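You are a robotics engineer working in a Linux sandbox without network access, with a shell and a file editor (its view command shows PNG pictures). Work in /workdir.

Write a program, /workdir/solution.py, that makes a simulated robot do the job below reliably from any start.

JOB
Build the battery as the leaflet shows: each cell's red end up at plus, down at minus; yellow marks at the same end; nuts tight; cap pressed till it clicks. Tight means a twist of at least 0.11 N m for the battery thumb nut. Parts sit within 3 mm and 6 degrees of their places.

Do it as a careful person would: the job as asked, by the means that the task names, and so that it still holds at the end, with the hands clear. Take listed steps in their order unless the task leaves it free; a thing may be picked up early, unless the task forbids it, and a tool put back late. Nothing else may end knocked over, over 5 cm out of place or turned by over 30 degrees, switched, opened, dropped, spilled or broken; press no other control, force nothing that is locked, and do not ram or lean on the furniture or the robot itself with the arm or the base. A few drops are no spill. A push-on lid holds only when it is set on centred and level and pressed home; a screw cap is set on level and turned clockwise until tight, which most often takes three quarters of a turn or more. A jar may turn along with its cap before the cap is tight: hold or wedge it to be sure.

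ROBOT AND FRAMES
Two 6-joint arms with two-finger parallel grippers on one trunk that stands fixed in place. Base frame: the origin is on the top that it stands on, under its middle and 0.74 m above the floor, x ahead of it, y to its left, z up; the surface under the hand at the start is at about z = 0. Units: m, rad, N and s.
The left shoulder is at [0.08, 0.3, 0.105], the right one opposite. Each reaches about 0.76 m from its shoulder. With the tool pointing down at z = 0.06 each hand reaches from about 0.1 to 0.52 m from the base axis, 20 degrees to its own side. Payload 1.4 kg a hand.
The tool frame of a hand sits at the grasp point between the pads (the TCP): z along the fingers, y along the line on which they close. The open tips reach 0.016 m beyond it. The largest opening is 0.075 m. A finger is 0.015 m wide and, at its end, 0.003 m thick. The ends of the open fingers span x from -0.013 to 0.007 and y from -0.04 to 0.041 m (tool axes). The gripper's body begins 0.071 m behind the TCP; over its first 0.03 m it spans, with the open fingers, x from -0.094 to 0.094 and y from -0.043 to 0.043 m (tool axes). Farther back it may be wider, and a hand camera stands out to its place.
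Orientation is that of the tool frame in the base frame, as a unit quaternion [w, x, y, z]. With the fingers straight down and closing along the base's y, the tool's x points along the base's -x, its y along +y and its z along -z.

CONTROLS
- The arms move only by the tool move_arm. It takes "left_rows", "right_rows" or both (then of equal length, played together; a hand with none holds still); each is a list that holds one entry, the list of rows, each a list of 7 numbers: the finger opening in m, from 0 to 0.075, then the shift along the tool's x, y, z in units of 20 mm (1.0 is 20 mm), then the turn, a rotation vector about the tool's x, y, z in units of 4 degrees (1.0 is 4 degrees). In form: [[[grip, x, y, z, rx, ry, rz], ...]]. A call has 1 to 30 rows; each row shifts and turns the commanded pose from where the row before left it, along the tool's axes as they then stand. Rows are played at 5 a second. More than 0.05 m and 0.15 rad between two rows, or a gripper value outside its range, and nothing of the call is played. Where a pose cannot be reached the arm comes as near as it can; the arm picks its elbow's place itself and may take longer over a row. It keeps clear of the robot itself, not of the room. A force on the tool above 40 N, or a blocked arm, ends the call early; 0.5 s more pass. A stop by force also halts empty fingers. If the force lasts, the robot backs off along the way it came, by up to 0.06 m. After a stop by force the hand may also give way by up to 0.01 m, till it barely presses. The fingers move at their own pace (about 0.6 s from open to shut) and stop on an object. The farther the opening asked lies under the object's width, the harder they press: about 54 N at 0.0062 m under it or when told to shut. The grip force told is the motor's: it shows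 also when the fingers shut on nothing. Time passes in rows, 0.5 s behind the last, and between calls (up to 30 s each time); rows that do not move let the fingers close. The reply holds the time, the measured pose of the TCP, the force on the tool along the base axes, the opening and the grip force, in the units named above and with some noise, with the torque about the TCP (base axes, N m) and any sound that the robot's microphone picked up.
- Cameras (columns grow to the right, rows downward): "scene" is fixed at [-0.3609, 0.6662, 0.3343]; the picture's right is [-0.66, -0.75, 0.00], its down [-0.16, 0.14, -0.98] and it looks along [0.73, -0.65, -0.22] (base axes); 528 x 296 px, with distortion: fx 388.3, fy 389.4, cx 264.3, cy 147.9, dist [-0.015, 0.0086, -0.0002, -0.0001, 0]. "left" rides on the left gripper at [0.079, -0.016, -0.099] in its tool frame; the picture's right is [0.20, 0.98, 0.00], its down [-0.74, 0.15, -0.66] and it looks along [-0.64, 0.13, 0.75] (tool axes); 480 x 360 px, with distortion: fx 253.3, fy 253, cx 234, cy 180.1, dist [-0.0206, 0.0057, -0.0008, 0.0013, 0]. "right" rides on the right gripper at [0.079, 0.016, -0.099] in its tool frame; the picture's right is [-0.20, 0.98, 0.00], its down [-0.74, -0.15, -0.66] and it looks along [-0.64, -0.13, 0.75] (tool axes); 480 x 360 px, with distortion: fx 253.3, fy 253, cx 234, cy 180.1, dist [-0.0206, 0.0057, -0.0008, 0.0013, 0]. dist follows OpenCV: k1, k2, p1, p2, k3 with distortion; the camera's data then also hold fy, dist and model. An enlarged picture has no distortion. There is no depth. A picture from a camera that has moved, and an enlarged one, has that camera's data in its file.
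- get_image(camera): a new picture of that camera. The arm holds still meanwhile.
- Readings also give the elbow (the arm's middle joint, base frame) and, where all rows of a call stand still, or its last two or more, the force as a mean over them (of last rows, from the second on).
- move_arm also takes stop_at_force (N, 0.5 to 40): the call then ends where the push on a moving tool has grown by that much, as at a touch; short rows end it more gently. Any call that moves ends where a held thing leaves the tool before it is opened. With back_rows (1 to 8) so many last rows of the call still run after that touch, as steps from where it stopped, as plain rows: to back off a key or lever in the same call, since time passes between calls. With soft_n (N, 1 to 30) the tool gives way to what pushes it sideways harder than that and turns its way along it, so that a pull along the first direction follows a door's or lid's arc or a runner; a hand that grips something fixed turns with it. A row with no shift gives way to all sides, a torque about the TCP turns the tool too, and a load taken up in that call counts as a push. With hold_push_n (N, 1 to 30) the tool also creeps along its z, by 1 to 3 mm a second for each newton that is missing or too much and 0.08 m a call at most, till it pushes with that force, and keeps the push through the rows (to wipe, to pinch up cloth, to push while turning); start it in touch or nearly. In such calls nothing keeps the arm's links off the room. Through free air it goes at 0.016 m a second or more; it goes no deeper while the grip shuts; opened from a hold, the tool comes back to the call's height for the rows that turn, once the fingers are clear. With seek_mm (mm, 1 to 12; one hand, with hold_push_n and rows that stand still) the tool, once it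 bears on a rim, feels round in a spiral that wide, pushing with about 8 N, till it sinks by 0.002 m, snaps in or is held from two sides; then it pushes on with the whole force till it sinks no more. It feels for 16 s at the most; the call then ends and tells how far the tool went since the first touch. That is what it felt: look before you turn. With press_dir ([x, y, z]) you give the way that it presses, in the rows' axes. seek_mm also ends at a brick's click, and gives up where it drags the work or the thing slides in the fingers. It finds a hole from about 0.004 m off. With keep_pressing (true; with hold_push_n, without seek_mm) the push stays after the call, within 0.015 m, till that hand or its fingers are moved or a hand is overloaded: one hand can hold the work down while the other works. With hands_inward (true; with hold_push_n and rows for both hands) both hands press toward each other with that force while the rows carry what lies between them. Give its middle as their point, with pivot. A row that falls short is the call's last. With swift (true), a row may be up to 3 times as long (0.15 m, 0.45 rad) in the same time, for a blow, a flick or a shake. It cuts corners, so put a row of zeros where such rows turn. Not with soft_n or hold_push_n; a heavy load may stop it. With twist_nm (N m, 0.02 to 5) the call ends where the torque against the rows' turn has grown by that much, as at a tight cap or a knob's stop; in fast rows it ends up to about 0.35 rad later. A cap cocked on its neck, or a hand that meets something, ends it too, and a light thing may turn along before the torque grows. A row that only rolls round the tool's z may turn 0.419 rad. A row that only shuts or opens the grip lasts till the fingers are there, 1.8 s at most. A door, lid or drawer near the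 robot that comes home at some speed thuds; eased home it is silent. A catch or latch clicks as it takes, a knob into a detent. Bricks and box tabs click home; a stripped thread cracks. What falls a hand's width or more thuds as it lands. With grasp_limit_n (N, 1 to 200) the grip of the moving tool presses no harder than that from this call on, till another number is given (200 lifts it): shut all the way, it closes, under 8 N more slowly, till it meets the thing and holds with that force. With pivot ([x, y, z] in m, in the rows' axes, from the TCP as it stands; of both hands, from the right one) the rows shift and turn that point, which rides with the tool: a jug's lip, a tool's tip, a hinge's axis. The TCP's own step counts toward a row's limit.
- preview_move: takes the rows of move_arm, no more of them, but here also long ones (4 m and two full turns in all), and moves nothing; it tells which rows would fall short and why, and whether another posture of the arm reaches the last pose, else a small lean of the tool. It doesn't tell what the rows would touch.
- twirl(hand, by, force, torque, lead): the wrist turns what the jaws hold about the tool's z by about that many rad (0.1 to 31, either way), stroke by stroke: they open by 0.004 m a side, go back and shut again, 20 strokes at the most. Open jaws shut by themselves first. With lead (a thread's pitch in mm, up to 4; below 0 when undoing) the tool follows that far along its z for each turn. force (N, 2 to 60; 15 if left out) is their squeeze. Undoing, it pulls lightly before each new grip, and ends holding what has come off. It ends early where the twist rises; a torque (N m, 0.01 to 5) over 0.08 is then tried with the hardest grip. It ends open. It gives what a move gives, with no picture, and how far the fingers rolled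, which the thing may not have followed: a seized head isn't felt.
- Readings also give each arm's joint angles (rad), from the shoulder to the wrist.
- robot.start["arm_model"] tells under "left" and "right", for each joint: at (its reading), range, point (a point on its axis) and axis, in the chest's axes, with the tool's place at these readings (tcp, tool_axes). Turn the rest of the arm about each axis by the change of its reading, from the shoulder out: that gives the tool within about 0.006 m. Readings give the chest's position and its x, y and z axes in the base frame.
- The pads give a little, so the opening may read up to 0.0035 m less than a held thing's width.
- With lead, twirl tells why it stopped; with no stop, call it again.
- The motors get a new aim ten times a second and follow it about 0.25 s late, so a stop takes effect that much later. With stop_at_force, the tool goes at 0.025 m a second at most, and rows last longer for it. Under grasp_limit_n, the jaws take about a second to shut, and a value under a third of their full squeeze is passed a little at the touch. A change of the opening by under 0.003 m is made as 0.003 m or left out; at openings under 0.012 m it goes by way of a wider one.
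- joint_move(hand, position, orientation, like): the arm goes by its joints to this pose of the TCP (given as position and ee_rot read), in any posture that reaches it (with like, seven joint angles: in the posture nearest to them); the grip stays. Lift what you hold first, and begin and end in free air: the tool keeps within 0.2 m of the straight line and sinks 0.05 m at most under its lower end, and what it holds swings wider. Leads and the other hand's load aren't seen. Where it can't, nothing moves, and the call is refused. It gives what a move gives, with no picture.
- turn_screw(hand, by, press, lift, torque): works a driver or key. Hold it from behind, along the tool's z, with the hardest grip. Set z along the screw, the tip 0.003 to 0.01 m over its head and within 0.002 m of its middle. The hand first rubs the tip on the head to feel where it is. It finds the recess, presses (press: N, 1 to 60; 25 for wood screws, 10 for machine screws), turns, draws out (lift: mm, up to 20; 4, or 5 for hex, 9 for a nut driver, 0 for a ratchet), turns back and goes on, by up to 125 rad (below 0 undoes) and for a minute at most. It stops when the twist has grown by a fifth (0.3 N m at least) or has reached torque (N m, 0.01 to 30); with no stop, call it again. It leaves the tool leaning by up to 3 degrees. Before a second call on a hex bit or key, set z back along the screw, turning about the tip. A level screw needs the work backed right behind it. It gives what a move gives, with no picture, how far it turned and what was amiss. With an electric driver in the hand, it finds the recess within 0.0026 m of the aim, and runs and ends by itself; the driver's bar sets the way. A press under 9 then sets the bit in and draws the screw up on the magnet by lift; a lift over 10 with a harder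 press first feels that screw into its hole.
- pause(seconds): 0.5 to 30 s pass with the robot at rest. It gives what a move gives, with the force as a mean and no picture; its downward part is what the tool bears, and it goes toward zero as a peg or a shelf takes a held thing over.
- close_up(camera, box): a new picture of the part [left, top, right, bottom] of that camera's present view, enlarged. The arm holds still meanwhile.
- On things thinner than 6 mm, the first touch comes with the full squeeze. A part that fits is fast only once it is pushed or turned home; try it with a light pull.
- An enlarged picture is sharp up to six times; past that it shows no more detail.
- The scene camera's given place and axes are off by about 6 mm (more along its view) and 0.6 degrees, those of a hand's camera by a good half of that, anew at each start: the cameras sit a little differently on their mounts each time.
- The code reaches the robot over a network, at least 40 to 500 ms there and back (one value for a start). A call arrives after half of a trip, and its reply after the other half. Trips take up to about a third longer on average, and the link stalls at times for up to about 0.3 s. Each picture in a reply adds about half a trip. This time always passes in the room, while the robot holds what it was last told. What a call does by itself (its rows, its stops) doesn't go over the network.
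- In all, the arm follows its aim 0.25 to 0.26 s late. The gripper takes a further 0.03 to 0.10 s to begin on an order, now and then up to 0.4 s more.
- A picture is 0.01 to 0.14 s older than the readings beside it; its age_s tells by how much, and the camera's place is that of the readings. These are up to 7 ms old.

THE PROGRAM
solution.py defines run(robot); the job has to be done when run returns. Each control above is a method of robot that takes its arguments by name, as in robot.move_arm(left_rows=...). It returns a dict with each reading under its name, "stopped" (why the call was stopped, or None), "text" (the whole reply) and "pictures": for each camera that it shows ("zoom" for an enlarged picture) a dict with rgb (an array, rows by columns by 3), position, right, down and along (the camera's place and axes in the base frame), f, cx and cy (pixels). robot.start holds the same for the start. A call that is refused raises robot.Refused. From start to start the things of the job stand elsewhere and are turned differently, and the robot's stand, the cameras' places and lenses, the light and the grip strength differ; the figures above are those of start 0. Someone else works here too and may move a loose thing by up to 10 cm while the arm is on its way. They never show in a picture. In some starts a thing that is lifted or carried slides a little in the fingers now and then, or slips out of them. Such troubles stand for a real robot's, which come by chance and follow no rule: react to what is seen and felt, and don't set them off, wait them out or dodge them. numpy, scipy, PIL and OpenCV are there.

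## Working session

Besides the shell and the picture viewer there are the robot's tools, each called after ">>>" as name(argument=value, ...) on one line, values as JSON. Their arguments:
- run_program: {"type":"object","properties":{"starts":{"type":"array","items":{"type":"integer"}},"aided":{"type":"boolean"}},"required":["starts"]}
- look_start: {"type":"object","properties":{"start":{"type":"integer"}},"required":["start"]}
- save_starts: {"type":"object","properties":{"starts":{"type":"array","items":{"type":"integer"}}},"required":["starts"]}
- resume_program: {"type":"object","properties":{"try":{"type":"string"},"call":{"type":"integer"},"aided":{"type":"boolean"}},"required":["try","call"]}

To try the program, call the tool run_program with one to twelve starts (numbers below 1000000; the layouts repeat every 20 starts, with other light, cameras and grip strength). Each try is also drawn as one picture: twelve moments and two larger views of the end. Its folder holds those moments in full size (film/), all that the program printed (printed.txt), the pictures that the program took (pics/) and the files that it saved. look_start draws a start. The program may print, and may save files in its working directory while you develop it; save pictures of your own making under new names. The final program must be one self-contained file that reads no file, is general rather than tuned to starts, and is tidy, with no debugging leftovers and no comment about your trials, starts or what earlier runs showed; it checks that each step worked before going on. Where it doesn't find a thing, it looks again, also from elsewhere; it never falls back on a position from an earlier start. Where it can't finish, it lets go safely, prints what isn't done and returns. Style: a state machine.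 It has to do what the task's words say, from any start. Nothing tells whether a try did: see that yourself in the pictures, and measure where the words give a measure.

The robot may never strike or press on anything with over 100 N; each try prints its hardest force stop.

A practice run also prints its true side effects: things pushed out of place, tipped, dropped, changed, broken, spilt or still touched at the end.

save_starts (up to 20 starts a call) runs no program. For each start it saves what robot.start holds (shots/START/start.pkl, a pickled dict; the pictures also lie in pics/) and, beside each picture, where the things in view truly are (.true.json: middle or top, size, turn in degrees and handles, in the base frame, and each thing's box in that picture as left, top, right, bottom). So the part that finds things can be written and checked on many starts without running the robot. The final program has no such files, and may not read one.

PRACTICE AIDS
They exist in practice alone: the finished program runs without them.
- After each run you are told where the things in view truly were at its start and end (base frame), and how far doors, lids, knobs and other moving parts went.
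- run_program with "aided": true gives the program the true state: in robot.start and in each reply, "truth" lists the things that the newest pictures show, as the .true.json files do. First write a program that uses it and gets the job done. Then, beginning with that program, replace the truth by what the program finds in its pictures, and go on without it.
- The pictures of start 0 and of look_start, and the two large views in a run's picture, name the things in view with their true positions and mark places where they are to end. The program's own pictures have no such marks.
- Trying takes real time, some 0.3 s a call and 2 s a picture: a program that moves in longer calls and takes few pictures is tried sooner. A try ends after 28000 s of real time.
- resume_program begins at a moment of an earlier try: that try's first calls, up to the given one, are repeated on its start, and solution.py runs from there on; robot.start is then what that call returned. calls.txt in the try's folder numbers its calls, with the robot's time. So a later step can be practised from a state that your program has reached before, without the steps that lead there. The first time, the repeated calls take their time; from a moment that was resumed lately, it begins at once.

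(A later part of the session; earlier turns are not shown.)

```bash
cd /workdir && cat src/s5_room.py
```

```text
# ---------------------------------------------------------------------------------------------
# The room: what stands where, and how to move without touching it

HORIZON = 0.08
CLUTTER_TOP = 0.105
JOINT_WEIGHTS = np.array([1.5, 1.5, 1.2, 0.7, 0.7, 0.5])
JOINT_MARGIN = 2.5 * DEG
MAST = np.array([(0, 0, 0.02, 0.044), (0, 0, 0.07, 0.034),
                 *[(0.02 - z / 4, 0, z, 0.024) for z in np.arange(0.11, 0.5, 0.03)]])
DOWN = frame(turn=(0, math.pi, 0))


class Room:
    def __init__(self, arms):
        self.arms = arms
        self.things = []
        self.screens = []
        self.doubt = 0.05

    def of_kind(self, *kinds):
        return [thing for thing in self.things if thing.kind in kinds]

    def besides(self, *things):
        return [thing for thing in self.things + self.screens if thing not in things]

    def landing(self, eye, ray):
        """Where a ray meets the top of a plate, a tray's floor or the table."""
        for thing in sorted(self.of_kind(COVER, HOLDER, KIT_TRAY, CELL_TRAY), key=lambda thing: -thing.middle[2]):
            level = TRAY_FLOOR if thing.kind in (KIT_TRAY, CELL_TRAY) else thing.middle[2] + thing.kind.middle[2]
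            point = on_level(eye, ray, level)
            if np.all(np.abs(apply(inverse(thing.pose), point)[:2]) < thing.kind.high[:2]):
                return point
        return on_level(eye, ray)

    def rim_beside(self, thing):
        """The direction of the tray's rim if a cell stands close to it, where a socket may wedge it."""
        for tray in self.of_kind(CELL_TRAY):
            inset = tray.kind.high[:2] - np.abs(apply(inverse(tray.pose), thing.middle)[:2])
            if thing.kind is CELL and abs(thing.pose[2, 2]) > 0.9 and 0 < inset.min() < 0.026:
                return tray.pose[:3, inset.argmax()]
        return None

    def clearance(self, centres, radii, skip=(), floor=True):
        """Least distance from the table and the things, for each of several sets of spheres."""
        shape = centres.shape[:2]
        points, radii = centres.reshape(-1, 3), np.broadcast_to(radii, shape).ravel()
        bottoms = points[:, 2] - radii
        gaps = np.minimum(bottoms if floor else np.inf + bottoms, HORIZON)
        low = np.flatnonzero(bottoms < CLUTTER_TOP + 0.03)
        low_points, low_radii = points[low], radii[low]
        for thing in self.besides(*skip):
            if thing in self.screens:
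                gaps = np.minimum(gaps, thing.distance(points) - radii - 0.005)
            else:
                reach = length(thing.kind.high - thing.kind.middle) + 0.03
                near = low[((low_points - thing.middle) ** 2).sum(1) < (reach + low_radii) ** 2]
                gaps[near] = np.minimum(gaps[near], thing.distance(points[near]) - radii[near])
        return gaps.reshape(shape).min(1)

    def has_space_for(self, thing, skip):
        """Whether a thing could be where it seems to be, without reaching into the table or into other things."""
        hull, skip = apply(thing.pose, thing.kind.hull)[None], [*skip, *self.screens, *self.of_kind(CRADLE, CELL_TRAY)]
        parts = [other for other in self.besides(*skip) if other.kind is not KIT_TRAY]
        return self.clearance(hull, 0.0, skip)[0] > -3.5 * MM and not any(map(thing.overlaps, parts))

    def other(self, arm):
        return self.arms[arm is self.arms[0]]

    def robot_clearance(self, arm, tools, centres, radii, parked=False):
        """Least distance of an arm from the mast, its own foot and axis, and the other arm, as it is or parked."""
        other = self.other(arm)
        tool, its_centres, its_radii = other.spheres(other.home if parked else other.joints)
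        fixed = np.vstack([MAST, np.c_[its_centres[0], its_radii],
                           np.c_[apply(tool[0], HAND_BULK[:, :3]), HAND_BULK[:, 3]],
                           *[np.r_[each.foot + (-0.02, 0, 0.045), 0.085] for each in self.arms]])
        hand = apply(tools, HAND_BULK[:, :3])
        moving = np.concatenate([hand, centres[:, 3:]], axis=1)
        gaps = length(moving[:, :, None] - fixed[:, :3]) - fixed[:, 3] - np.r_[HAND_BULK[:, 3], radii[3:]][:, None]
        own = length(hand[:, :, None] - centres[:, None, :3]) - HAND_BULK[:, 3:] - 0.035
        barred = [2 * length(hand - apply(pose, HAND_BULK[:, :3])).max(1) - 0.07 for pose in arm.barred]
        off_axis = length((centres[:, -1] - arm.foot)[:, :2]) - 0.04
        return np.min([gaps.min((1, 2)), own.min((1, 2)), off_axis, *barred], axis=0)

    def arm_clearance(self, arm, joints, skip=()):
        """Least distances of an arm with its load from the things and from the robot, its lowest point, its place."""
        tools, centres, radii = arm.spheres(joints)
        spheres = hand_spheres(arm.gap)
        if arm.held:
            load = apply(arm.hold, arm.held.kind.hull)
            spheres = np.r_[spheres, np.c_[load, np.zeros(len(load))]]
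        hand = apply(tools, spheres[:, :3])
        gaps = np.c_[np.minimum(self.clearance(hand, spheres[:, 3], [arm.held, *skip]),
                                self.clearance(centres[:, 1:], radii[1:], [arm.held])),
                     self.robot_clearance(arm, tools, centres, radii)]
        return gaps, (hand[..., 2] - spheres[:, 3]).min(1), tools[:, :3, 3]

    def is_roomy(self, gaps):
        return (gaps > (0.015 + self.doubt, 0.02)).all(1)

    def route(self, arm, goal, ceiling):
        """Joint waypoints that keep clear of things and, away from both ends, above the ceiling."""
        ends = np.array([arm.joints, goal])
        end_gaps, end_lows, end_places = self.arm_clearance(arm, ends)

        def is_clear(joints):
            gaps, lows, places = self.arm_clearance(arm, joints)
            away = places[:, None] - end_places
            wanted = np.minimum((end_gaps - 0.002 + 0.25 * length(away)[..., None]).min(1), (0.01 + self.doubt, 0.015))
            height = np.minimum((end_lows - 0.02 + length(away[..., :2])).min(1), ceiling)
            return (gaps >= wanted).all(1) & (lows >= height)

        def line_is_clear(start, end):
            count = 2 + int(np.abs((end - start) * JOINT_WEIGHTS).max() / 0.03)
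            return is_clear(np.linspace(start, end, count)).all()

        if line_is_clear(*ends):
            return list(ends)
        shares = np.clip(RANDOM.uniform(-0.5, 1.5, (400, 1)), 0, 1)
        scatter = RANDOM.normal(size=(400, 6)) * RANDOM.uniform(0.05, 0.5, (400, 1))
        nodes = ends[0] + shares * (ends[1] - ends[0]) + scatter
        nodes = np.clip(nodes, arm.limits[:, 0] + JOINT_MARGIN, arm.limits[:, 1] - JOINT_MARGIN)
        nodes = nodes[(np.abs(nodes[:, 4] - math.pi / 2) < 1.3) & (nodes[:, 2] < 2.6)]
        gaps, lows, _ = self.arm_clearance(arm, nodes)
        nodes = np.r_[ends, nodes[self.is_roomy(gaps) & (lows > ceiling + 0.01)][:90]]
        costs = length((nodes[:, None] - nodes) * JOINT_WEIGHTS) + 0.2
        checked = {}
        for _ in range(400):
            distances, previous = dijkstra(costs, indices=1, return_predecessors=True)
            if np.isinf(distances[0]):
                break
            path = [0]
            while path[-1] != 1:
                path.append(previous[path[-1]])
            for edge in zip(path, path[1:]):
                if edge not in checked:
                    checked[edge] = line_is_clear(*nodes[list(edge)])
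                if not checked[edge]:
                    costs[edge] = costs[edge[::-1]] = np.inf
                    break
            else:
                return list(nodes[path])
        return None

    def travel(self, arm, goal):
        """Takes an arm to joint angles, high over the work if there is such a way."""
        path = self.route(arm, goal, CLUTTER_TOP) or self.route(arm, goal, 0.0)
        if not path:
            raise Setback(f'there is no free way for the {arm.side} arm')
        arm.follow(path)

    def park(self, arm):
        if np.abs(arm.joints - arm.home).max() > 0.05:
            self.travel(arm, arm.home)

    def give_way_to(self, arm):
        self.park(self.other(arm))


# ---------------------------------------------------------------------------------------------
# Looking for things

PARTS = {CELL: 6, HOLDER: 1, COVER: 1, BLOCK: 1, BAR: 2, CAP: 1, NUT: 2}
SURE = {CAP: 0.75, NUT: 0.45}
FLOOR_CELL = 0.004
FLOOR_GRID = np.stack(np.meshgrid(np.arange(-0.3, 1.1, FLOOR_CELL), np.arange(-1, 1, FLOOR_CELL), [0.0],
                                  indexing='ij'), -1)[:, :, 0]


def match_on_floor(inner_map, outer_map, size, turns, open_behind=False):
    """Pose of the rectangle that best fills with the inner map and is bordered by the outer one."""
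    half = int((length(np.array(size)) / 2 + 0.03) / FLOOR_CELL)
    offsets = np.stack(np.meshgrid(*[np.arange(-half, half + 1) * FLOOR_CELL] * 2, indexing='ij'), -1)
    best = -np.inf, None
    for turn in turns:
        local = offsets @ spin(turn)[:2, :2]
        over = (np.abs(local) - np.array(size) / 2).max(-1)
        inner = (over < 0) * np.where(over > -0.025, 1, 0.3)
        outer = (over > 0) & (over < 0.025) & ~(open_behind & (local[..., 0] > size[0] / 4))
        scores = sum(cv2.filter2D(image, -1, (mask / mask.sum()).astype(np.float32), borderType=cv2.BORDER_CONSTANT)
                     for image, mask in ((inner_map, inner), (outer_map, outer))) / 2
        cell = np.unravel_index(scores.argmax(), scores.shape)
        if scores[cell] > best[0]:
            best = scores[cell], frame(FLOOR_GRID[cell], (0, 0, turn))
    return best[1]


class Eyes:
    """Takes pictures with the hand cameras and keeps the room up to date."""

    def __init__(self, link, room):
        self.link, self.room, self.arms = link, room, link.arms
        self.calibration = Calibration(self.arms)
        self.wide_views = []
        self.green = None
        self.mirages = []

    def shoot(self, arm, points=None):
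        """A picture of the whole view, or enlarged round some points."""
        focal, centre, size = arm.lens
        width, middle = size[0], size / 2
        if points is not None:
            local = apply(inverse(arm.pose @ arm.camera), points)
            pixels = np.clip(focal * local[:, :2] / np.maximum(local[:, 2:], 0.02) + centre, 0, size)
            width = np.clip((np.ptp(pixels, axis=0) * size[0] / size).max() + 12, size[0] / 6, size[0])
            middle = (pixels.min(0) + pixels.max(0)) / 2
        box = math.ceil(width / 4) * 4 * size / size[0]
        corner = np.clip(middle - box / 2, 0, size - box).astype(int)
        reply = self.link.call('close_up', camera=arm.side, box=[int(v) for v in (*corner, *(corner + box))])
        view = View(arm, reply['pictures']['zoom'])
        if points is None:
            self.wide_views.append(view)
        return view

    def framed(self, arm, tools, points):
        """Share of the points that lie in the picture and clear of the fingers, for each tool pose."""
        focal, centre, size = arm.lens
        in_tool = apply(inverse(tools), points)
        local = apply(inverse(arm.camera), in_tool)
        pixels = focal * local[..., :2] / np.maximum(local[..., 2:], 1e-3) + centre
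        share = cast(arm.camera[:3, 3], in_tool.reshape(-1, 3), [(frame(), hand_hulls(arm.gap))])[0]
        return (np.all((pixels > 8) & (pixels < size - 8), axis=-1) & (share.reshape(len(tools), -1) > 1)).mean(1)

    def unhidden(self, eye, points, skip):
        bodies = [(thing.pose, thing.kind.bulk) for thing in self.room.besides(*skip)]
        return cast(eye, points, bodies)[0] > 0.97

    def is_hidden(self, arm, tool, thing, pose):
        """Whether other things would hide most of a thing at a pose from a hand's camera."""
        return self.unhidden(apply(tool, arm.camera[:3, 3]), apply(pose, thing.kind.hull[::3]), [thing]).mean() < 0.35

    def viewpoints(self, arm, points, distances, count=3000):
        """Random postures, high over the work, from which the arm's camera sees the points."""
        focal, centre, size = arm.lens
        tilts = RANDOM.normal(size=(count, 3)) * (0.45, 0.45, 0)
        tools = frame(turn=tilts) @ spin(RANDOM.uniform(0, 2 * math.pi, count)) @ DOWN
        pixels = RANDOM.uniform((0.15, 0.1), (0.85, 0.5), (count, 2)) * size
        rays = unit(np.c_[(pixels - centre) / focal, np.ones(count)]) * RANDOM.uniform(*distances, (count, 1))
        tools[:, :3, 3] = points.mean(0) - (tools[:, :3, :3] @ apply(arm.camera, rays)[..., None])[..., 0]
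        tools = tools[tools[:, 2, 3] > CLUTTER_TOP + TIP_Z + self.room.doubt]
        joints, room, _ = arm.solve(tools)
        keep = (room > 2 * JOINT_MARGIN) & (np.abs(joints[:, 4] - math.pi / 2) < 1.1)
        if keep.any():
            gaps, lows, _ = self.room.arm_clearance(arm, joints[keep])
            keep[keep] = (self.room.is_roomy(gaps) & (lows > CLUTTER_TOP + self.room.doubt)
                          & (self.framed(arm, tools[keep], points) > 0.95))
        return joints[keep], apply(tools[keep], arm.camera[:3, 3])

    def look(self, points, skip=(), arms=None, near=0.3, avoid=(), wider=0.0):
        """An enlarged picture of some points; an arm moves if no camera sees them well.

        Avoid lists places of the camera that the new one should differ from.
        """
        arms = [arm for arm in arms or self.arms if not arm.held]
        middle = points.mean(0)

        def faults(eyes):
            sight = eyes - middle
            repeats = sum(np.maximum(unit(sight) @ unit(eye - middle) - 0.6, 0) for eye in avoid)
            flatness = np.maximum(0.75 - unit(sight)[:, 2], 0)
            return 12 * np.maximum(length(sight) - near, 0) + 10 * flatness + 12 * repeats

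        options = []
        for arm in arms:
            eye = apply(arm.pose, arm.camera[:3, 3])
            if self.framed(arm, arm.pose[None], points)[0] > 0.95:
                options.append((faults(eye[None])[0], arm, None, eye))
        if not any(option[0] < 0.5 and self.unhidden(option[3], points, skip).mean() > 0.85 for option in options):
            for arm in arms:
                joints, eyes = self.viewpoints(arm, points, (0.16, max(near, length(middle - arm.foot))))
                costs = 0.5 + faults(eyes) + length((joints - arm.joints) * JOINT_WEIGHTS)
                options += [(costs[k], arm, joints[k], eyes[k]) for k in np.argsort(costs)[:25]]
        if not options:
            return None
        _, arm, joints, _ = min(options,
                                key=lambda option: option[0] - 8 * self.unhidden(option[3], points, skip).mean())
        if joints is not None:
            self.room.give_way_to(arm)
            self.room.travel(arm, joints)
        return self.shoot(arm, np.r_[points, around(middle, wider)])

    def floor_map(self, test, height=0.0, favour=1):
        """From above, from -1 to 1: how surely the points at a height show where a test of the picture holds."""
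        votes, total = np.zeros((2, *FLOOR_GRID.shape[:2]), np.float32)
        for view in self.wide_views:
< truncated lines 285-322 >
        for _ in range(2 * count):
            outline = apply(cradle.pose, CRADLE.corners)
            joints, eyes = self.viewpoints(arm, outline, (0.2, max(0.35, length(cradle.middle - arm.foot))))
            if not len(joints):
                break
            novelty = length(joints[:, None] - np.array(visited)).min(1) - 0.25 * length(joints - arm.joints)
            best = next((k for k in np.argsort(-novelty) if unit(eyes[k] - cradle.middle)[2] > 0.45
                         and self.unhidden(eyes[k], outline, [cradle]).mean() > 0.8), 0)
            visited.append(joints[best])
            self.room.travel(arm, joints[best])
            view = self.shoot(arm, around(cradle.middle, 0.075 + 0.03 / (1 + used)))
            used += self.learn(view, cradle)
            self.shoot(arm)
            if used == count:
                return
        if used < count / 2:
            raise Setback(f'the {arm.side} camera has seen too little of the cradle')

    def learn(self, view, cradle):
        for sighted in detect(view, CRADLE, [], on_level, 0.05)[:1]:
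            fit = Fit([sighted], [view], [], frame(sighted.middle), spread(15, 5), (1.5, 1, 0.6))
            if fit.support > 0.6 and self.calibration.update(view, fit):
                cradle.pose = self.calibration.cradle_pose(self.calibration.state)
                return True
        return False

    def search_spots(self, focus):
        """Places on the table within reach, those nearest to the points of the focus first."""
        spots = FLOOR_GRID[::10, ::10].reshape(-1, 3) + 0.012 * EZ
        reach = np.min([length(spots - arm.foot) for arm in self.arms], axis=0)
        spots = spots[(reach > 0.08) & (reach < 0.7) & (spots[:, 0] > -0.1) & (length(spots) > 0.07)]
        for thing in self.room.besides(*self.room.of_kind(KIT_TRAY, CELL_TRAY)):
            spots = spots[thing.distance(spots) > 0]
        return spots[np.argsort(length(spots[:, None] - np.array(focus)).min(1))]

    def sweep(self, focus, size=0.035):
        """Pictures that cover the table bit by bit, starting at the focus, for things up to a size."""
        spots = self.search_spots(focus)
        while len(spots):
            view = self.look(around(spots[0], size), near=0.36, wider=3 * size)
            covered = np.arange(len(spots)) == 0
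            if view:
                yield view
                seen = self.unhidden(view.eye, spots, []) & (length(spots - view.eye) < 0.5)
                for offset in around(np.zeros(3), 0.63 * size):
                    seen &= view.look_up(view.free, spots + offset)[1]
                covered |= seen
            spots = spots[~covered]

    def refit_trays(self):
        for tray in self.room.of_kind(KIT_TRAY, CELL_TRAY):
            outline = apply(tray.pose, tray.kind.bulk[0].rim)
            views = sorted(self.wide_views, key=lambda view: -view.look_up(view.free, outline)[1].mean()
                           / length(view.eye - tray.middle))[:5]
            fit = Fit([tray], views, self.room.besides(tray), tray.pose, spread((15, 15, 0.2), (0.1, 0.1, 6)),
                      (12, 8, 5, 3, 2))
            if fit.support > 0.4:
                fit.accept()

    def lacking(self):
        return [kind for kind, count in PARTS.items() if len(self.room.of_kind(kind)) < count]

    def note_parts(self, view, doubtful=False):
        """Adds the missing parts that a picture shows, once an enlarged one bears them out."""
        for kind in self.lacking():
            for sighted in self.recognise(view, kind):
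                if kind not in self.lacking() or sum(sighted.overlaps(other) for other in self.mirages) > 1:
                    continue
                close = self.shoot(view.arm, around(sighted.middle, kind.radius + 0.01))
                found = self.recognise(close, kind)
                if found and found[0].merit > SURE.get(kind, 0.55):
                    thing = found[0]
                    thing.doubtful = doubtful or lean(thing.pose) > 0.5 or any(map(thing.overlaps, self.mirages))
                    self.room.things.append(thing)

    def unexplained(self, view, kind):
        """Places where a kind's telling colour shows although nothing that is known has it there."""
        colour, _, area = kind.anchors[0]
        known, similar = self.room.besides(), likeness(PALETTE, colour) > 0.3
        for middle, pixels in view.blobs(colour):
            ray = view.ray(middle)
            if ray[2] < -0.25:
                floor = on_level(view.eye, ray)
                share = cast(view.eye, floor[None], [(thing.pose, thing.kind.bulk) for thing in known])[0][0]
                spot = view.eye + min(share, 1) * (floor - view.eye)
                gaps = [solid.distance(apply(inverse(thing.pose), spot)) for thing in known
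                        for solid in thing.kind.solids if similar[solid.colour] or thing in self.room.screens]
                if min(gaps) > 5 * MM and 0.15 < pixels * (view.project(spot)[1] / view.focal) ** 2 / area < 3.5:
                    yield spot

    def examine(self, kind, spot, skip=()):
        """The thing near a spot, be it upright, leaning or fallen over, as looks from several sides show it."""
        others, views = self.room.besides(*skip), []
        for _ in range(4 if kind is CAP else 3):
            view = self.look(around(spot, kind.radius), skip, near=0.24, avoid=[view.eye for view in views],
                             wider=1.5 * kind.radius + 0.01)
            views += [view] if view else []
        if len(views) < 2:
            return None
        likely = [guess for view in views for guess in guesses(view, kind, self.room.landing)]
        if kind is NUT:
            likely += [(score, Thing(kind, pose).turned(math.pi, EY)) for score, pose in likely]
        else:
            likely += tumbled(views, kind, spot, others)
        things = [Thing(kind, pose) for score, pose in likely if score > 0.5]
        things = [thing for thing in things if length(thing.middle - spot) < kind.radius + 0.02]
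        for thing in things:
            thing.merit = fit_from_all_sides(views, thing, others)
        best = max((thing for thing in things if thing.merit > 0.37 and self.room.has_space_for(thing, skip)),
                   key=lambda thing: thing.merit, default=None)
        if best and kind is CAP:
            self.find_slot(views, best)
        return best

    @staticmethod
    def find_slot(views, cap):
        """Turns the cap's pose about its length, so that its slot is where a face is dark inside, or is not seen."""
        poses = cap.turned(np.arange(4) * 90 * DEG, EY)
        scores = 0.02 * poses[:, 2, 2]
        for view in views:
            (slot, seen), (lip, _) = (view.look_up(view.features[..., 2], apply(poses, points))
                                      for points in (CAP_SLOT, CAP_LIP))
            shown = (poses[:, :3, 2] @ unit(cap.middle - view.eye) > 0.25) & seen.all(1)
            scores += shown * (np.median(lip, axis=1) - np.median(slot, axis=1) - 0.12)
        cap.pose = poses[scores.argmax()]

    def search(self, focus, kinds, pictures=70, examinations=0):
        """Looks over the table, from the focus outward, till no part of the kinds is missing."""
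        examined = []
        for number, view in enumerate(self.sweep(focus)):
            self.note_parts(view, examinations > 0)
            for kind in kinds if examinations else ():
                for spot in self.unexplained(view, kind):
                    is_new = all(length(spot - other) > 0.025 for other in examined)
                    if is_new and len(examined) < examinations and kind in self.lacking():
                        examined.append(spot)
                        self.room.things += filter(None, [self.examine(kind, spot)])
            if number == pictures or not set(kinds) & set(self.lacking()):
                return

    def refit(self, view, things, pivot, tight, loose):
        """Corrects the pose of a rigid group, with more leeway if that suits far better; gives the fit's support."""
        others = self.room.besides(*things)
        fit = Fit(things, [view], others, pivot, tight, (3, 2, 1.2, 0.8, 0.6))
        if fit.support < 0.75:
            wide = Fit(things, [view], others, pivot, loose, (8, 5, 3, 2, 1, 0.6))
            if wide.support > max(fit.support + 0.12, 0.65):
                fit = wide
        if fit.support < 0.4 or fit.count < 20:
            return 0.0
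        fit.accept()
        return fit.support

    def forget(self, thing):
        self.room.things.remove(thing)
        self.mirages.append(thing)

    def track(self, arm, thing):
        """Brings a loose thing's pose up to date from where the camera is; forgets it if it has gone."""
        view = self.shoot(arm, around(thing.middle, thing.kind.radius + 0.01))
        float_height = apply(thing.pose, thing.kind.hull)[:, 2].min() - self.room.landing(thing.middle, -EZ)[2]
        if abs(float_height) < 3 * MM:
            thing.pose = shifted(thing.pose, -float_height * EZ)
        support = self.refit(view, [thing], frame(thing.middle), spread((2.5, 2.5, 0.35), (0.7, 0.7, 4)),
                             spread((6, 6, 2), 10))
        if support > 0.7 or support > 0.5 and view.colour_score(thing.kind, thing.pose[None])[0] > 0.45:
            if thing.kind is COVER:
                self.find_window(view, thing)
        elif not self.is_hidden(arm, view.tool, thing, thing.pose):
            self.forget(thing)
            self.note_parts(self.shoot(arm))
            raise Setback(f'the {thing.kind.name} is no longer where it was')

    @staticmethod
    def find_window(view, cover):
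        """Turns the cover's pose end for end if its window, which is not blue, shows at the other end."""
        poses = cover.pose @ spin(np.array([0, math.pi]))
        blue, seen = view.look_up(view.colour_map(COLOUR_INDEX['blue']), apply(poses, COVER.solids[1].skin(MM)[0]))
        here, there = ((blue > 0.1) * seen).sum(1) / np.maximum(seen.sum(1), 1)
        if seen.mean(1).min() > 0.5 and there < here - 0.2:
            cover.pose = poses[1]

    def measure_hold(self, arm):
        """Measures how a thing sits between the fingers: as it was gripped, unless it has plainly slid."""
        thing = arm.held
        view = self.shoot(arm, around(thing.middle, thing.kind.radius + 0.005))
        others, pads = self.room.besides(thing), view.tool @ frame((TIP_Z - 6 * MM) * EZ)
        loose = spread((3, 1.5, 4), (1.5, 12, 1.5))
        thing.pose = view.tool @ arm.first_hold
        fit = Fit([thing], [view], others, pads, spread((0.6, 1.5, 0.45), 0.8), (3, 2, 1.2, 0.8, 0.6))
        has_slid = length(fit.step[[0, 2]]) > 2 * MM
        if has_slid or fit.support < 0.75:
            slides = RANDOM.normal(size=(1500, 2, 3)) * spread((5, 0, 6), (0, 20, 0)).reshape(2, 3)
            poses = pads @ frame(slides[:, 0], slides[:, 1]) @ inverse(pads) @ thing.pose
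            likely = poses[view.colour_score(thing.kind, poses, 1 * MM).argmax()]
            wide = max((Fit([Thing(thing.kind, pose)], [view], others, pads, loose, (6, 4, 3, 2, 1, 0.6))
                        for pose in (thing.pose, fit.pose, likely)), key=lambda fit: fit.credit)
            if wide.support > 0.55 and wide.credit > fit.support + (-0.05 if has_slid else 0.12):
                fit, arm.first_hold = wide, inverse(view.tool) @ wide.pose
        if fit.support > 0.3:
            arm.hold = inverse(view.tool) @ fit.pose
        arm.note_reading()
        return fit

    def ground_follows(self, before, thing, foot):
        """Whether the ground at a gripped thing's foot has gone with the hand since an earlier picture."""
        after = self.shoot(before.arm, around(foot, 0.04))
        motion = after.tool @ inverse(before.tool)
        spots = foot + np.mgrid[-30:31, -30:31, :1].reshape(3, -1).T * MM
        shades, seen = before.look_up(before.rgb, spots)
        seen &= cast(before.eye, spots, [(thing.pose, thing.kind.bulk)])[0] > 1
        seen &= cast(after.eye, spots, [(motion @ thing.pose, thing.kind.bulk)])[0] > 1
        later, shown = after.look_up(after.rgb, np.stack([spots, apply(motion, spots)]))
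        stayed, followed = np.abs(later - shades)[:, seen & shown.all(0)].sum((1, 2))
        return followed < 0.85 * stayed

    def gauge_hold(self, arm, drop):
        """Moves a held thing along the line of sight to where a touch has shown it to be, lower by a drop."""
        sight = arm.held.middle - apply(arm.pose, arm.camera[:3, 3])
        arm.hold = arm.first_hold = inverse(arm.pose) @ shifted(arm.held.pose, -sight * drop / sight[2])
        arm.note_reading()

    def track_build(self, view, build):
        """Brings the pose of the cradle, with all that is on it, up to date; gives whether it was made out."""
        cradle = build[0]
        level = frame(cradle.pose[:3, 3] * (1, 1, 0), heading(cradle.pose) * EZ) @ inverse(cradle.pose)
        for thing in build:
            thing.pose = level @ thing.pose
        height, tilt = (0.15, 0.1) if view.arm.held and view.arm.held.kind in (HOLDER, COVER) else (0.8, 0.4)
        return self.refit(view, build, frame(cradle.middle), spread((2, 2, height), (tilt, tilt, 2)),
                          spread((8, 8, height), (tilt, tilt, 8))) > 0.5

    def follow_build(self, arm, build, axis, angle):
        """Like track_build, where the build may have gone along with a turn of the hand by up to an angle."""
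        others = self.room.besides(*build)
        view = self.shoot(arm, apply(build[0].pose, CRADLE.corners))

        def support(motion):
            moved = [Thing(thing.kind, motion @ thing.pose) for thing in build]
            return Fit(moved, [view], others, frame(moved[0].middle), spread((4, 4, 1), (0.4, 0.4, 4)),
                       (4, 2, 1)).support

        motion = max(turned_about(axis, np.arange(0, angle + 3 * DEG, 7 * DEG)), key=support)
        for thing in build:
            thing.pose = motion @ thing.pose
        return self.track_build(view, build)

    def find_build(self, build):
        """Searches for the cradle, with all that is on it, round where it was."""
        cradle = build[0]
        places = [(thing.kind, inverse(cradle.pose) @ thing.pose) for thing in build]
        whole = Kind('battery', [solid.placed(pose) for kind, pose in places for solid in kind.solids], [], by_top=True)
        whole.anchors = [(colour, apply(pose, spot), area) for kind, pose in places
                         for colour, spot, area in kind.anchors if kind is not NUT and pose[2, 2] > 0]
        for _, view in zip(range(12), self.sweep([cradle.middle], 0.09)):
            for found in detect(view, whole, self.room.besides(*build), on_level, self.room.doubt):
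                motion = found.pose @ inverse(cradle.pose)
                for thing in build:
                    thing.pose = motion @ thing.pose
                return
        raise Setback('the cradle was not found again')
```

```bash
cd /workdir && grep -n -B14 -A8 'kept from its goal' runs/071_start168/dev.txt | cut -c1-200; sed -n 283,325p src/s5_room.py; cat dev/calls.py
```

```text
154-   plan cell l1(28,43) l0(23,16)
155-   #539 refit cell 1.00 n107 [-1.3, 0.0, 0.1] [-0.4, 0.5, -0.2] 
156-   sink left 12.3 F -0.5
157-prise #551 t696 r406 
158-   #554 refit cell 0.72 n137 [2.1, 4.0, 0.9] [2.8, 10.0, -0.1] wide
159-  !! Setback: the cell lies otherwise than was thought.
160-recover #554 t700 r407 
161-choose_part #555 t701 r408 cell 6
162-take #555 t701 r408 
163-   plan cell l10(27,44) l0(23,16)
164-   #558 refit cell 0.76 n135 [-1.2, -0.1, 0.0] [-0.1, -0.7, -0.4] 
165-   sink left 10.2 F -2.2
166-prise #573 t717 r414 
167-   #576 refit cell 0.73 n133 [5.6, 0.2, 1.2] [-3.2, 2.9, 0.7] wide
168:  !! Setback: the left arm was kept from its goal.
169-recover #584 t729 r419 
170-choose_part #586 t734 r420 cell 6
171-take #586 t734 r420 
172-   plan cell l12(27,44) l0(23,16)
173-   #589 refit cell 0.00 n99 [4.6, -9.7, 1.0] [-16.6, -20.8, 3.5] wide
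174-  !! Setback: the cell is no longer where it was.
175-recover #590 t738 r422 
176-choose_part #591 t740 r423 cell 6
        votes, total = np.zeros((2, *FLOOR_GRID.shape[:2]), np.float32)
        for view in self.wide_views:
            view.settle()
            match, seen = view.look_up(test(view), FLOOR_GRID + height * EZ)
            weight = seen * (0.3 * view.eye[2] / length(view.eye - FLOOR_GRID) ** 2) ** 2
            votes += weight * np.where(match, favour, -1)
            total += weight * np.where(match, favour, 1)
        return votes / (total + 5e-3)

    def map_fixtures(self):
        """Finds the leaflet, with the wall behind it, and the two trays."""
        green = self.green = self.floor_map(View.shows_table)
        beige = np.minimum(-green, 0.75 + 0.25 * self.floor_map(View.shows_tray))
        low = (self.floor_map(View.shows_table, 0.12) > 0.1) | (FLOOR_GRID[..., 0] < 0.15)
        tall = np.where(low, -1, -self.floor_map(View.shows_table, 0, 3)).astype(np.float32)
        printed = self.floor_map(View.shows_print, 0.06, 2)
        unshaded = (0.5 / np.maximum(length(FLOOR_GRID), 0.5)).astype(np.float32) ** 3
        stand = match_on_floor(tall + 0.5 * printed, -tall * unshaded, (LEAFLET_DEPTH, 0.42),
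                               np.arange(-60, 61, 2) * DEG, open_behind=True)
        self.room.screens = [Thing(LEAFLET, stand @ frame(-LEAFLET_DEPTH / 2 * EX, -LEAFLET_SLOPE * EY)),
                             Thing(WALL, stand @ frame(LEAFLET_DEPTH / 2 * EX))]
        self.room.things = self.room.besides(*self.room.screens, *self.room.of_kind(KIT_TRAY, CELL_TRAY))
        for screen in self.room.screens:
            beige[screen.distance(FLOOR_GRID) < 0] = -1
        for kind in (KIT_TRAY, CELL_TRAY):
            tray = Thing(kind, match_on_floor(beige, green, 2 * kind.high[:2], np.arange(0, 180, 3) * DEG))
            beige[tray.distance(FLOOR_GRID) < 0.01] = -1
            self.room.things.append(tray)

    def recognise(self, view, kind):
        """Things of a kind in a picture, leaving out the known ones and the leaflet's drawings."""
        known = self.room.besides()
        found = detect(view, kind, known, self.room.landing, self.room.doubt)
        solid = [thing for thing in known if thing.kind is not (CELL_TRAY if kind is CELL else KIT_TRAY)]
        return [thing for thing in found if not any(thing.overlaps(other) for other in solid)]

    def calibrate(self, arm, cradle, count):
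        """Shows the cradle to an arm's camera from postures that differ as much as they can."""
        self.room.give_way_to(arm)
        visited, used = [arm.joints], 0
        for _ in range(2 * count):
            outline = apply(cradle.pose, CRADLE.corners)
            joints, eyes = self.viewpoints(arm, outline, (0.2, max(0.35, length(cradle.middle - arm.foot))))
"""calls.py RUN from to [side]"""
import pickle,sys,re
run=sys.argv[1]; lo,hi=int(sys.argv[2]),int(sys.argv[3])
log=pickle.load(open(f'/workdir/runs/{run}/log.pkl','rb')); n0=int(re.search(r'#(\d+)',open(f'/workdir/runs/{run}/dev.txt').read()).group(1))
for i,(n,k,r) in enumerate(log,n0):
    if not lo<=i<=hi: continue
    if 'left_position' in r:
        s='left' if 'left_rows' in k else 'right'; R=k.get(s+'_rows',[[]])[0]
        print(i,s[0],len(R),*[round(v*1000,1) for v in r[s+'_position']],'g%.1f'%(r[s+'_finger_gap']*1000),'F',*r[s+'_contact_force'],'T',r[s+'_torque'][2],'j',r[s+'_joint angles'][-1],*[f'{a[:4]}={b}' for a,b in k.items() if not a.endswith('rows')],(r.get('stopped') or '')[:60])
    else: print(i,n,[(*t['centre'],t['yaw']) for t in r.get('truth') or [] if 'cradle' in t['name']])
```

```bash
cd /workdir && cat src/s4_arm.py
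```

```text
# ---------------------------------------------------------------------------------------------
# The arms: kinematics, calibration and plain moves

JOINTS = [0, 1, 3, 4, 5, 6]
LINK_MASSES = np.array([1.47, 0.98, 0.47, 0.4, 0.7])
RAISED = np.array([-0.5, 1.8, 1.5, math.pi / 2, 0])
ROW_UNITS = np.r_[[0.02] * 3, [4 * DEG] * 3]
STIFFNESS = 1100
JOINT_STIFFNESS = np.array([80, 80, 80, 10, 10, 10])
SPIRAL_PITCH = 0.8 * MM

# What the calibration estimates for each arm, and how far each value is expected from zero.
OFFSETS, FLEX, PLAY, BASE, MOUNT = slice(0, 6), slice(6, 12), slice(12, 18), slice(18, 24), slice(24, 30)
ERROR_SPREAD = np.r_[np.array([2, 1, 1, 3.5, 2, 2]) * DEG, np.array([0.001, 0.15, 0.3, 0.4, 0.7, 0.001]) * DEG,
                     np.array([0.12, 0.03, 0.05, 0.05, 0.05, 0.05]) * DEG, spread((10, 8, 6), 1), spread(4, 0.4)]
PLAY_WIDTH = 0.15 * DEG


class Arm:
    """One arm.  Its poses are true ones: the readings with the calibrated errors taken out."""

    def __init__(self, link, side):
        self.link, self.side = link, side
        start = link.reading
        model, chest = start['arm_model'][side], np.array(start['chest position'])
        self.rest = np.array(model['at'])[JOINTS]
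        self.limits = np.array(model['range'])[JOINTS]
        self.points = np.array(model['point'])[JOINTS] + chest
        self.axes = unit(np.array(model['axis'])[JOINTS])
        self.tool = frame_of_axes(*model['tool_axes'], np.array(model['tcp']) + chest)
        tool, self.upright_points, axes = (a[0] for a in self.chain([0, 0, 0, 0, math.pi / 2, 0]))
        self.signs = np.sign([axes[0, 2], axes[4, 0], axes[5, 2]])
        self.wrist = np.r_[self.upright_points[5, :2], self.upright_points[4, 2]] - tool[:3, 3]
        self.wrist_length = self.upright_points[4, 2] - self.upright_points[3, 2]
        self.foot = self.points[0] * (1, 1, 0)
        picture = start['pictures'][side]
        self.lens = picture['f'], np.array([picture['cx'], picture['cy']]), np.array(picture['rgb'].shape[1::-1])
        camera = frame_of_axes(picture['right'], picture['down'], picture['along'], picture['position'])
        self.mount = inverse(self.read_pose) @ camera
        self.errors = np.zeros(len(ERROR_SPREAD))
        self.tint = np.zeros(3, np.float32)
        self.grip = FULL_GAP
        self.trailing = self.joints
        self.home = np.r_[self.joints[0], RAISED]
        self.held = self.hold = self.first_hold = self.width = None
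        self.barred = []

    @property
    def read_pose(self):
        w, x, y, z = self.link.reading[self.side + '_ee_rot']
        return frame(self.link.reading[self.side + '_position'], Rotation.from_quat([x, y, z, w]).as_rotvec())

    @property
    def joints(self):
        return np.array(self.link.reading[self.side + '_joint angles'])[JOINTS]

    @property
    def gap(self):
        return self.link.reading[self.side + '_finger_gap']

    @property
    def twist(self):
        """The torque against a clockwise turn, with the joints' friction in it."""
        return self.link.reading[self.side + '_torque'][2]

    @property
    def slack(self):
        """Where each joint stands in its play, from -1 to 1."""
        return (self.joints - self.trailing) / PLAY_WIDTH

    @property
    def pose(self):
        return self.error(self.joints, self.slack) @ self.read_pose

    @property
    def camera(self):
        """The camera's pose in the tool frame."""
        return nudged(self.mount, self.errors[MOUNT])

    @property
    def holds_askew(self):
        """Whether the fingers close at a slant to the faces of what they hold."""
        x, y, z = np.abs(self.hold[1, :3])
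        return max(max(x, y) if self.held.kind.symmetry else math.hypot(x, y), z) < math.cos(6 * DEG)

    def note_reading(self):
        self.trailing = np.clip(self.trailing, self.joints - PLAY_WIDTH, self.joints + PLAY_WIDTH)
        if self.held:
            self.held.pose = self.pose @ self.hold

    def chain(self, joints):
        """Tool poses, joint points and joint axes for rows of joint angles."""
        joints = np.atleast_2d(joints)
        turns = frame(turn=(joints - self.rest)[..., None] * self.axes)
        turns[..., :3, 3] = self.points - (turns[..., :3, :3] @ self.points[..., None])[..., 0]
        pose = np.tile(np.eye(4), (len(joints), 1, 1))
        points, axes = [], []
        for k in range(6):
            points.append(apply(pose, self.points[k]))
            axes.append(pose[:, :3, :3] @ self.axes[k])
            pose = pose @ turns[:, k]
        return pose @ self.tool, np.stack(points, 1), np.stack(axes, 1)

    def nominal_joints(self, poses):
        """Joint angles for read poses, and the angle left to the nearest limit (below 0: no reach)."""
        upright = self.upright_points
        wrist = apply(poses, self.wrist) - self.foot
        swing = np.arctan2(wrist[:, 1], wrist[:, 0])
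        turn = (spin(-swing) @ poses)[:, :3, :3]
        pitch = np.arctan2(turn[:, 0, 2], turn[:, 2, 2]) % (2 * math.pi)
        side = -np.arcsin(np.clip(turn[:, 1, 2], -1, 1))
        roll = np.arctan2(turn[:, 1, 0], turn[:, 1, 1])
        out = length(wrist[:, :2]) - self.wrist_length * np.sin(pitch) - (upright[1, 0] - upright[0, 0])
        up = wrist[:, 2] - self.wrist_length * np.cos(pitch) - upright[1, 2]
        upper, fore = length(upright[2] - upright[1]), upright[3] - upright[2]
        cosine = (out ** 2 + up ** 2 - upper ** 2 - fore @ fore) / (2 * upper * length(fore))
        bend = np.arccos(np.clip(cosine, -1, 1))
        shoulder = np.arctan2(out, up) - np.arctan2(length(fore) * np.sin(bend), upper + length(fore) * cosine)
        elbow = bend - math.atan2(fore[0], fore[2])
        joints = np.c_[self.signs[0] * swing, shoulder, elbow, pitch - shoulder - elbow,
                       math.pi / 2 + self.signs[1] * side, self.signs[2] * roll]
        room = np.minimum(joints - self.limits[:, 0], self.limits[:, 1] - joints).min(1)
        return joints, np.minimum(room, bend - 0.3)

    def error(self, joints, slack=0.0, errors=None):
        """What carries the read tool pose to the true one: joint offsets, sag, play and the stand's lean."""
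        errors = self.errors if errors is None else errors
        tool, points, axes = self.chain(joints)
        centres = np.stack([points[:, 1:3].mean(1), points[:, 2:4].mean(1), points[:, 3:5].mean(1),
                            points[:, 5], apply(tool, (-0.044, 0, -0.09))], 1)
        weights = -9.8 * LINK_MASSES * (np.arange(1, 6) >= np.arange(6)[:, None])
        levers = np.cross(centres[:, None] - points[:, :, None], EZ)
        load = np.einsum('njlk,njk,jl->nj', levers, axes, weights)
        true = self.chain(joints + errors[OFFSETS] + errors[FLEX] * load + errors[PLAY] * slack)[0]
        result = nudged(frame(self.foot), errors[BASE]) @ frame(-self.foot) @ true @ inverse(tool)
        return result if np.ndim(joints) == 2 else result[0]

    def solve(self, poses):
        """Joint angles, room to the limits and the poses to command, for true poses."""
        poses = commands = np.reshape(poses, (-1, 4, 4))
        for _ in range(2):
            commands = inverse(self.error(self.nominal_joints(commands)[0])) @ poses
        return *self.nominal_joints(commands), commands

    def pushing(self, joints, push):
        """The poses to command so that the soft joints stay at their angles and the tool pushes straight down."""
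        tool, points, axes = self.chain(joints)
        levers = np.cross(axes, tool[:, None, :3, 3] - points)[..., 2]
        return self.chain(joints - np.reshape(push, (-1, 1)) * levers / JOINT_STIFFNESS)[0]

    def spheres(self, joints):
        """True tool poses, and spheres along the upper arm, forearm and wrist."""
        tool, points, _ = self.chain(joints)
        error = self.error(np.atleast_2d(joints))
        centres = [points[:, a] + t * (points[:, a + 1] - points[:, a])
                   for a, stations in ((1, (0, 0.25, 0.5, 0.75, 1)), (2, (0.25, 0.5, 0.75, 1)), (3, (1,)))
                   for t in stations]
        centres = np.stack(centres + [points[:, 5], apply(tool, self.wrist)], 1)
        return error @ tool, centres, np.array([0.05] * 5 + [0.045] * 4 + [0.05, 0.04, 0.04])

    def rows(self, start, end, step, turn):
        """Rows that shift and turn the commanded pose as from one pose straight to another."""
        way = change(start, end)
        count = max(1, math.ceil(length(way[:3]) / step), math.ceil(length(way[3:]) / turn))
        shifts = way[:3] @ frame(turn=np.outer(np.arange(count) / count, way[3:]))[:, :3, :3]
        return [[self.grip, *(np.r_[shift, way[3:]] / count / ROW_UNITS).tolist()] for shift in shifts]

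    def still(self, count=1):
        return [[self.grip] + [0.0] * 6] * count

    def rows_through(self, poses):
        return [row for start, end in zip(poses, poses[1:]) for row in self.rows(start, end, 0.04, 0.149)]

    def shift_push(self, joints, start, end):
        """Changes the downward push of a tool that bears on something at these joint angles."""
        pushes = np.linspace(start, end, 1 + math.ceil(abs(end - start) / 8))
        self.move(self.rows_through(self.pushing(np.tile(joints, (len(pushes), 1)), pushes)))

    def play(self, rows, **options):
        """Plays rows; gives the reason if they were stopped.  Poses that the robot shuns are barred."""
        goal = self.pose
        for row in rows:
            goal = nudged(goal, row[1:] * ROW_UNITS)
        for first in range(0, len(rows), 30):
            batch = {self.side + '_rows': [rows[first:first + 30]]}
            reply = self.link.call('move_arm', **batch, **options)
            if reply['stopped']:
                return reply['stopped']
            if 'out of reach' in reply['text'] and np.any(np.abs(change(self.pose, goal)) > spread(12, 8)):
                self.barred += [self.pose, goal]
                return 'kept from its goal'
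        return None

    def move(self, rows):
        stopped = self.play(rows)
        if stopped:
            raise Setback(f'the {self.side} arm was {stopped}')

    def follow(self, path):
        """Moves along straight lines in joint space."""
        rows, last = [], self.read_pose
        for start, end in zip(path, path[1:]):
            count = 1 + int(np.abs(end - start).max() / 0.02)
            poses = self.chain(np.linspace(start, end, count + 1)[1:])[0]
            for pose, after in zip(poses, [*poses[1:], None]):
                if after is None or np.any(length(change(last, after).reshape(2, 3)) > (0.04, 0.145)):
                    rows += self.rows(last, pose, 0.045, 0.148)
                    last = pose
            rows += self.still()
        self.move(rows)

    def glide(self, pose, step=0.01):
        """Moves the command in a straight line by what the tool lacks of a pose."""
        if self.solve(pose)[1][0] < 0:
            raise Setback(f'the {self.side} arm cannot reach far enough')
        self.move(self.rows(self.pose, pose, step, 0.08))

    def settle(self, pose, tolerance=1 * MM, tries=3):
        """Brings the tool to a pose in free air, as closely as friction allows."""
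        for _ in range(tries):
            self.glide(pose)
            if length(self.pose[:3, 3] - pose[:3, 3]) < tolerance:
                return

    def steer(self, pose, stride=2 * MM, way=-EZ):
        """Goes on to a pose in free air by short steps; joints that keep moving take corrections best."""
        for _ in range(3 + int((pose - self.pose)[:3, 3] @ way / stride)):
            left = (pose - self.pose)[:3, 3] @ way
            if left < 0.7 * MM:
                return
            self.glide(shifted(pose, -max(left - stride, 0) * way))

    def feel_round(self, reach):
        """Slides a part that bears on a rim round in a widening spiral; gives whether it has found its hole."""
        start, offset = self.pose, np.zeros(3)
        for radius in np.arange(1.5 * MM, reach, SPIRAL_PITCH):
            turns = np.linspace(0, 1, 21)[1:]
            ring = (radius + SPIRAL_PITCH * turns)[:, None] * spin(2 * math.pi * turns)[:, :3, 0]
            for arc in np.split(ring, 2):
                self.move(self.rows_through(shifted(start, np.r_[[offset], arc])))
                offset, moved = arc[-1], self.pose[:3, 3] - start[:3, 3]
                if moved[2] < -0.9 * MM:
                    self.glide(shifted(self.pose, (moved - offset) * (1, 1, 0)))
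                    return True
        self.glide(shifted(self.pose, -offset))
        return False

    def sink(self, depth, force, beyond=0.0, reach=0.0):
        """Sinks by a depth and a little beyond, or till it presses with a force; gives the depth left.

        Where it is held up early, it feels round as far as the reach.
        """
        goal, spare, searches = self.pose[2, 3] - depth, force / STIFFNESS, 3 if reach else 0
        while depth + beyond > 0.5 * MM:
            if spare > 0.8 * MM:
                stride = min(depth + beyond + 0.3 * MM, spare, 0.008)
                self.glide(shifted(self.pose, -stride * EZ), 2.5 * MM)
                spare -= stride
            elif searches and depth > 1.1 * MM:
                searches = searches - 1 if self.feel_round(reach) else 0
            else:
                break
            spare += depth - (self.pose[2, 3] - goal)
            depth = self.pose[2, 3] - goal
        return depth

    def reachable(self, pose):
        """A pose, or at the edge of reach the same one with the hand leaned as little as it must be."""
        leans = np.outer(np.arange(0, 21, 2), (1, -1)).ravel() * DEG
        poses = frame(pose[:3, 3]) @ spin(leans, self.chain(self.joints)[2][0, 1]) @ frame(-pose[:3, 3]) @ pose
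        room = self.solve(poses)[1]
        return poses[np.argmax(room > min(room.max(), 2 * DEG) - 1 * DEG)]

    def rise(self, height):
        self.play(self.rows(self.pose, self.reachable(shifted(self.pose, height * EZ)), 6 * MM, 0.08))

    def ease(self):
        """Takes back a downward push."""
        for _ in range(4):
            push = self.link.reading[self.side + '_contact_force'][2]
            if push < 3:
                return
            self.move(self.rows(self.pose, shifted(self.pose, (push - 1.5) / STIFFNESS * EZ), 0.01, 1) + self.still(2))

    def set_grip(self, gap, **options):
        self.grip = float(np.clip(gap, 0, FULL_GAP))
        return self.play(self.still(2), **options)


class Link:
    """The robot, with its latest readings."""

    def __init__(self, robot):
        self.robot, self.reading = robot, robot.start
        self.clicks = 0
        self.arms = [Arm(self, 'left'), Arm(self, 'right')]

    def call(self, control, **arguments):
        try:
            reply = getattr(self.robot, control)(**arguments)
        except self.robot.Refused as refusal:
            raise Setback(f'{control} was refused: {refusal}')
        self.clicks += any(sound in str(reply.get('heard')) for sound in ('click', 'snap'))
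        if 'left_position' in reply:
            self.reading = reply
            for arm in self.arms:
                arm.note_reading()
        return reply


class Calibration:
    """Kalman filter over both arms' errors and the cradle's place, fed by sightings of the cradle."""

    def __init__(self, arms):
        self.arms = arms
        self.state = np.zeros(2 * len(ERROR_SPREAD) + 3)
        self.covariance = np.diag(np.r_[ERROR_SPREAD, ERROR_SPREAD, 1, 1, 1] ** 2)

    @staticmethod
    def cradle_pose(state):
        return frame((state[-3], state[-2], 0), (0, 0, state[-1]))

    def forget_place(self, pose):
        """The cradle may have moved; the pose is where it seems to be now."""
        self.state[-3:] = *pose[:2, 3], heading(pose)
        self.covariance[-3:] = self.covariance[:, -3:] = 0
        self.covariance[-3:, -3:] = np.diag([0.1, 0.1, 0.3]) ** 2

    def update(self, view, fit):
        """Takes in one fit of the cradle, unless it disagrees with what is known."""
        arm = view.arm
        own = self.arms.index(arm) * len(ERROR_SPREAD) + np.arange(len(ERROR_SPREAD))

        def predict(state):
            errors = state[own]
            camera = arm.error(view.joints, view.slack, errors) @ view.read_pose @ nudged(arm.mount, errors[MOUNT])
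            expected = view.pose @ inverse(camera) @ self.cradle_pose(state)
            return change(fit.pivot, expected @ inverse(fit.pose) @ fit.pivot)

        state, slopes = self.state, np.zeros((6, len(self.state)))
        for _ in range(3):
            miss = predict(state)
            for index in (*own, -3, -2, -1):
                slopes[:, index] = (predict(state + 1e-5 * (np.arange(len(state)) == index % len(state))) - miss) / 1e-5
            jitter = slopes[:, own[MOUNT]] * spread(0.3, 0.1)
            scatter = slopes @ self.covariance @ slopes.T + 2 * fit.covariance + jitter @ jitter.T
            gain = self.covariance @ slopes.T @ np.linalg.inv(scatter)
            surprise = slopes @ (state - self.state) - miss
            state = self.state + gain @ surprise
        if surprise @ np.linalg.solve(scatter, surprise) > 40:
            return False
        self.state, self.covariance = state, self.covariance - gain @ scatter @ gain.T
        for arm, errors in zip(self.arms, state[:-3].reshape(2, -1)):
            arm.errors = errors
        return True
```

```bash
cd /workdir && cat dev/off.py | head -40; grep -n 'LEAFLET\|^WALL\|HAND_BULK\|def hand_' src/s2_shapes.py; python3 dev/calls.py 071_start168 574 590
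```

```text
"""offline helpers"""
import sys,pickle,glob,time
sys.path.insert(0,'/workdir/dev')
from sol import *
import sol
np.set_printoptions(precision=4,suppress=True,linewidth=170)
class Fake:
    Refused=KeyError
    def __init__(s,start): s.start=start
def replay(path):
    """link and the views of a run"""
    log=pickle.load(open(path+'/log.pkl','rb')); link=Link(Fake(log[0][2])); views=[]
    for n,k,r in log[1:]:
        if 'left_position' in r:
            link.reading=r
            for a in link.arms: a.note_reading()
        if n=='close_up' and k['camera']!='scene' and 'pictures' in r:
            v=View(link.arms[k['camera']=='right'],r['pictures']['zoom']); v.raw=r['pictures']['zoom']['rgb']; v.truth=r.get('truth'); views.append(v)
    return link,views,log
def draw(view,things,others=(),sc=2,im=None,col=(255,0,255)):
    if im is None: im=cv2.resize(np.ascontiguousarray(view.raw[...,::-1]),None,fx=sc,fy=sc,interpolation=cv2.INTER_CUBIC)
    if things:
        p=view.edges(list(things),list(others))[0]
        for u in view.project(p)[0]: cv2.circle(im,tuple(np.round((u+.5)*sc-.5).astype(int)),1 if sc>1.5 else 0,col,-1)
    return im
def tile(ims,cols,out='/workdir/tmp/a.png'):
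    ims=list(ims)
    while len(ims)%cols: ims.append(np.zeros_like(ims[0]))
    cv2.imwrite(out,np.vstack([np.hstack(ims[r:r+cols]) for r in range(0,len(ims),cols)]))
KINDS={k.name:k for k in vars(sol).values() if isinstance(k,Kind)}
TN={'cell cradle':CRADLE,'round cell':CELL,'link bar':BAR,'top holder':HOLDER,'terminal block':BLOCK,'battery cover':COVER,'battery thumb nut':NUT,'dust cap':CAP,'cell tray':CELL_TRAY,'battery kit tray':KIT_TRAY}
def load(run):
    path='/workdir/runs/'+run; link,views,log=replay(path); out=pickle.load(open(path+'/out.pkl','rb'))
    for a,e in zip(link.arms,out['errors']): a.errors=e
    for v in views: v.settle()
    room=Room(link.arms); ts=[Thing(KINDS[n],p) for n,p in out['things']]
    room.things=[t for t in ts if t.kind not in (LEAFLET,WALL)]; room.screens=[t for t in ts if t.kind in (LEAFLET,WALL)]
    room.doubt=.005; eyes=Eyes(link,room); eyes.wide_views=[v for v in views if v.focal<260]
    T={}
    for n,k,r in log:
244:LEAFLET = Kind('leaflet', [Solid('paper', (325, 420), 0, (-150, 0), (162.5, 0))], anchors=[])
245:WALL = Kind('wall', [Solid('paper', (300, 3000), 0, (0, 1500), (150, 0))], anchors=[])
246:LEAFLET_SLOPE, LEAFLET_DEPTH = 54.5 * DEG, 0.193
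291:def hand_hulls(gap):
302:def hand_spheres(gap):
317:HAND_BULK = np.array([(-0.002, 0, -0.005, 0.025), (-0.025, 0, -0.065, 0.088), (-0.075, 0, -0.075, 0.04),
574 l 2 287.4 429.5 118.7 g32.8 F -0.6 0.7 -2.2 T -0.01 j -1.141 
575 l 8 279.6 430.3 111.2 g32.8 F 1.2 1.5 0.5 T -0.03 j -0.524 
576 close_up []
577 l 2 287.6 434.5 94.5 g32.8 F -2.2 -2.1 -0.9 T 0.0 j -0.524 
578 l 1 289.8 435.1 89.2 g32.8 F 1.3 1.6 2.9 T -0.02 j -0.524 
579 l 1 286.8 434.5 85.0 g32.8 F -5.0 -3.3 -3.1 T 0.09 j -0.525 
580 l 1 288.8 433.5 83.7 g32.8 F 0.0 0.3 0.8 T 0.04 j -0.525 
581 l 1 288.1 433.0 80.6 g32.8 F -0.6 0.5 0.1 T 0.01 j -0.522 
582 l 2 288.0 433.0 80.6 g19.9 F 0.0 0.2 -0.4 T 0.02 j -0.524 
583 l 1 288.2 432.4 80.1 g19.9 F 0.5 0.7 6.9 T -0.05 j -0.522 
584 l 12 229.8 433.9 66.8 g19.9 F 1.1 2.6 8.0 T 0.13 j -0.96 
585 l 2 219.7 428.8 54.7 g28.0 F 0.1 0.4 0.4 T -0.03 j -0.965 
586 l 13 217.9 423.3 124.0 g28.0 F 0.0 -1.1 -2.0 T 0.02 j -0.944 
587 l 2 217.9 423.5 124.0 g33.0 F -1.0 -0.4 -1.1 T -0.01 j -0.944 
588 l 15 296.9 433.7 110.5 g33.0 F 2.8 1.2 0.2 T 0.0 j -1.41 
589 close_up []
590 close_up []
```

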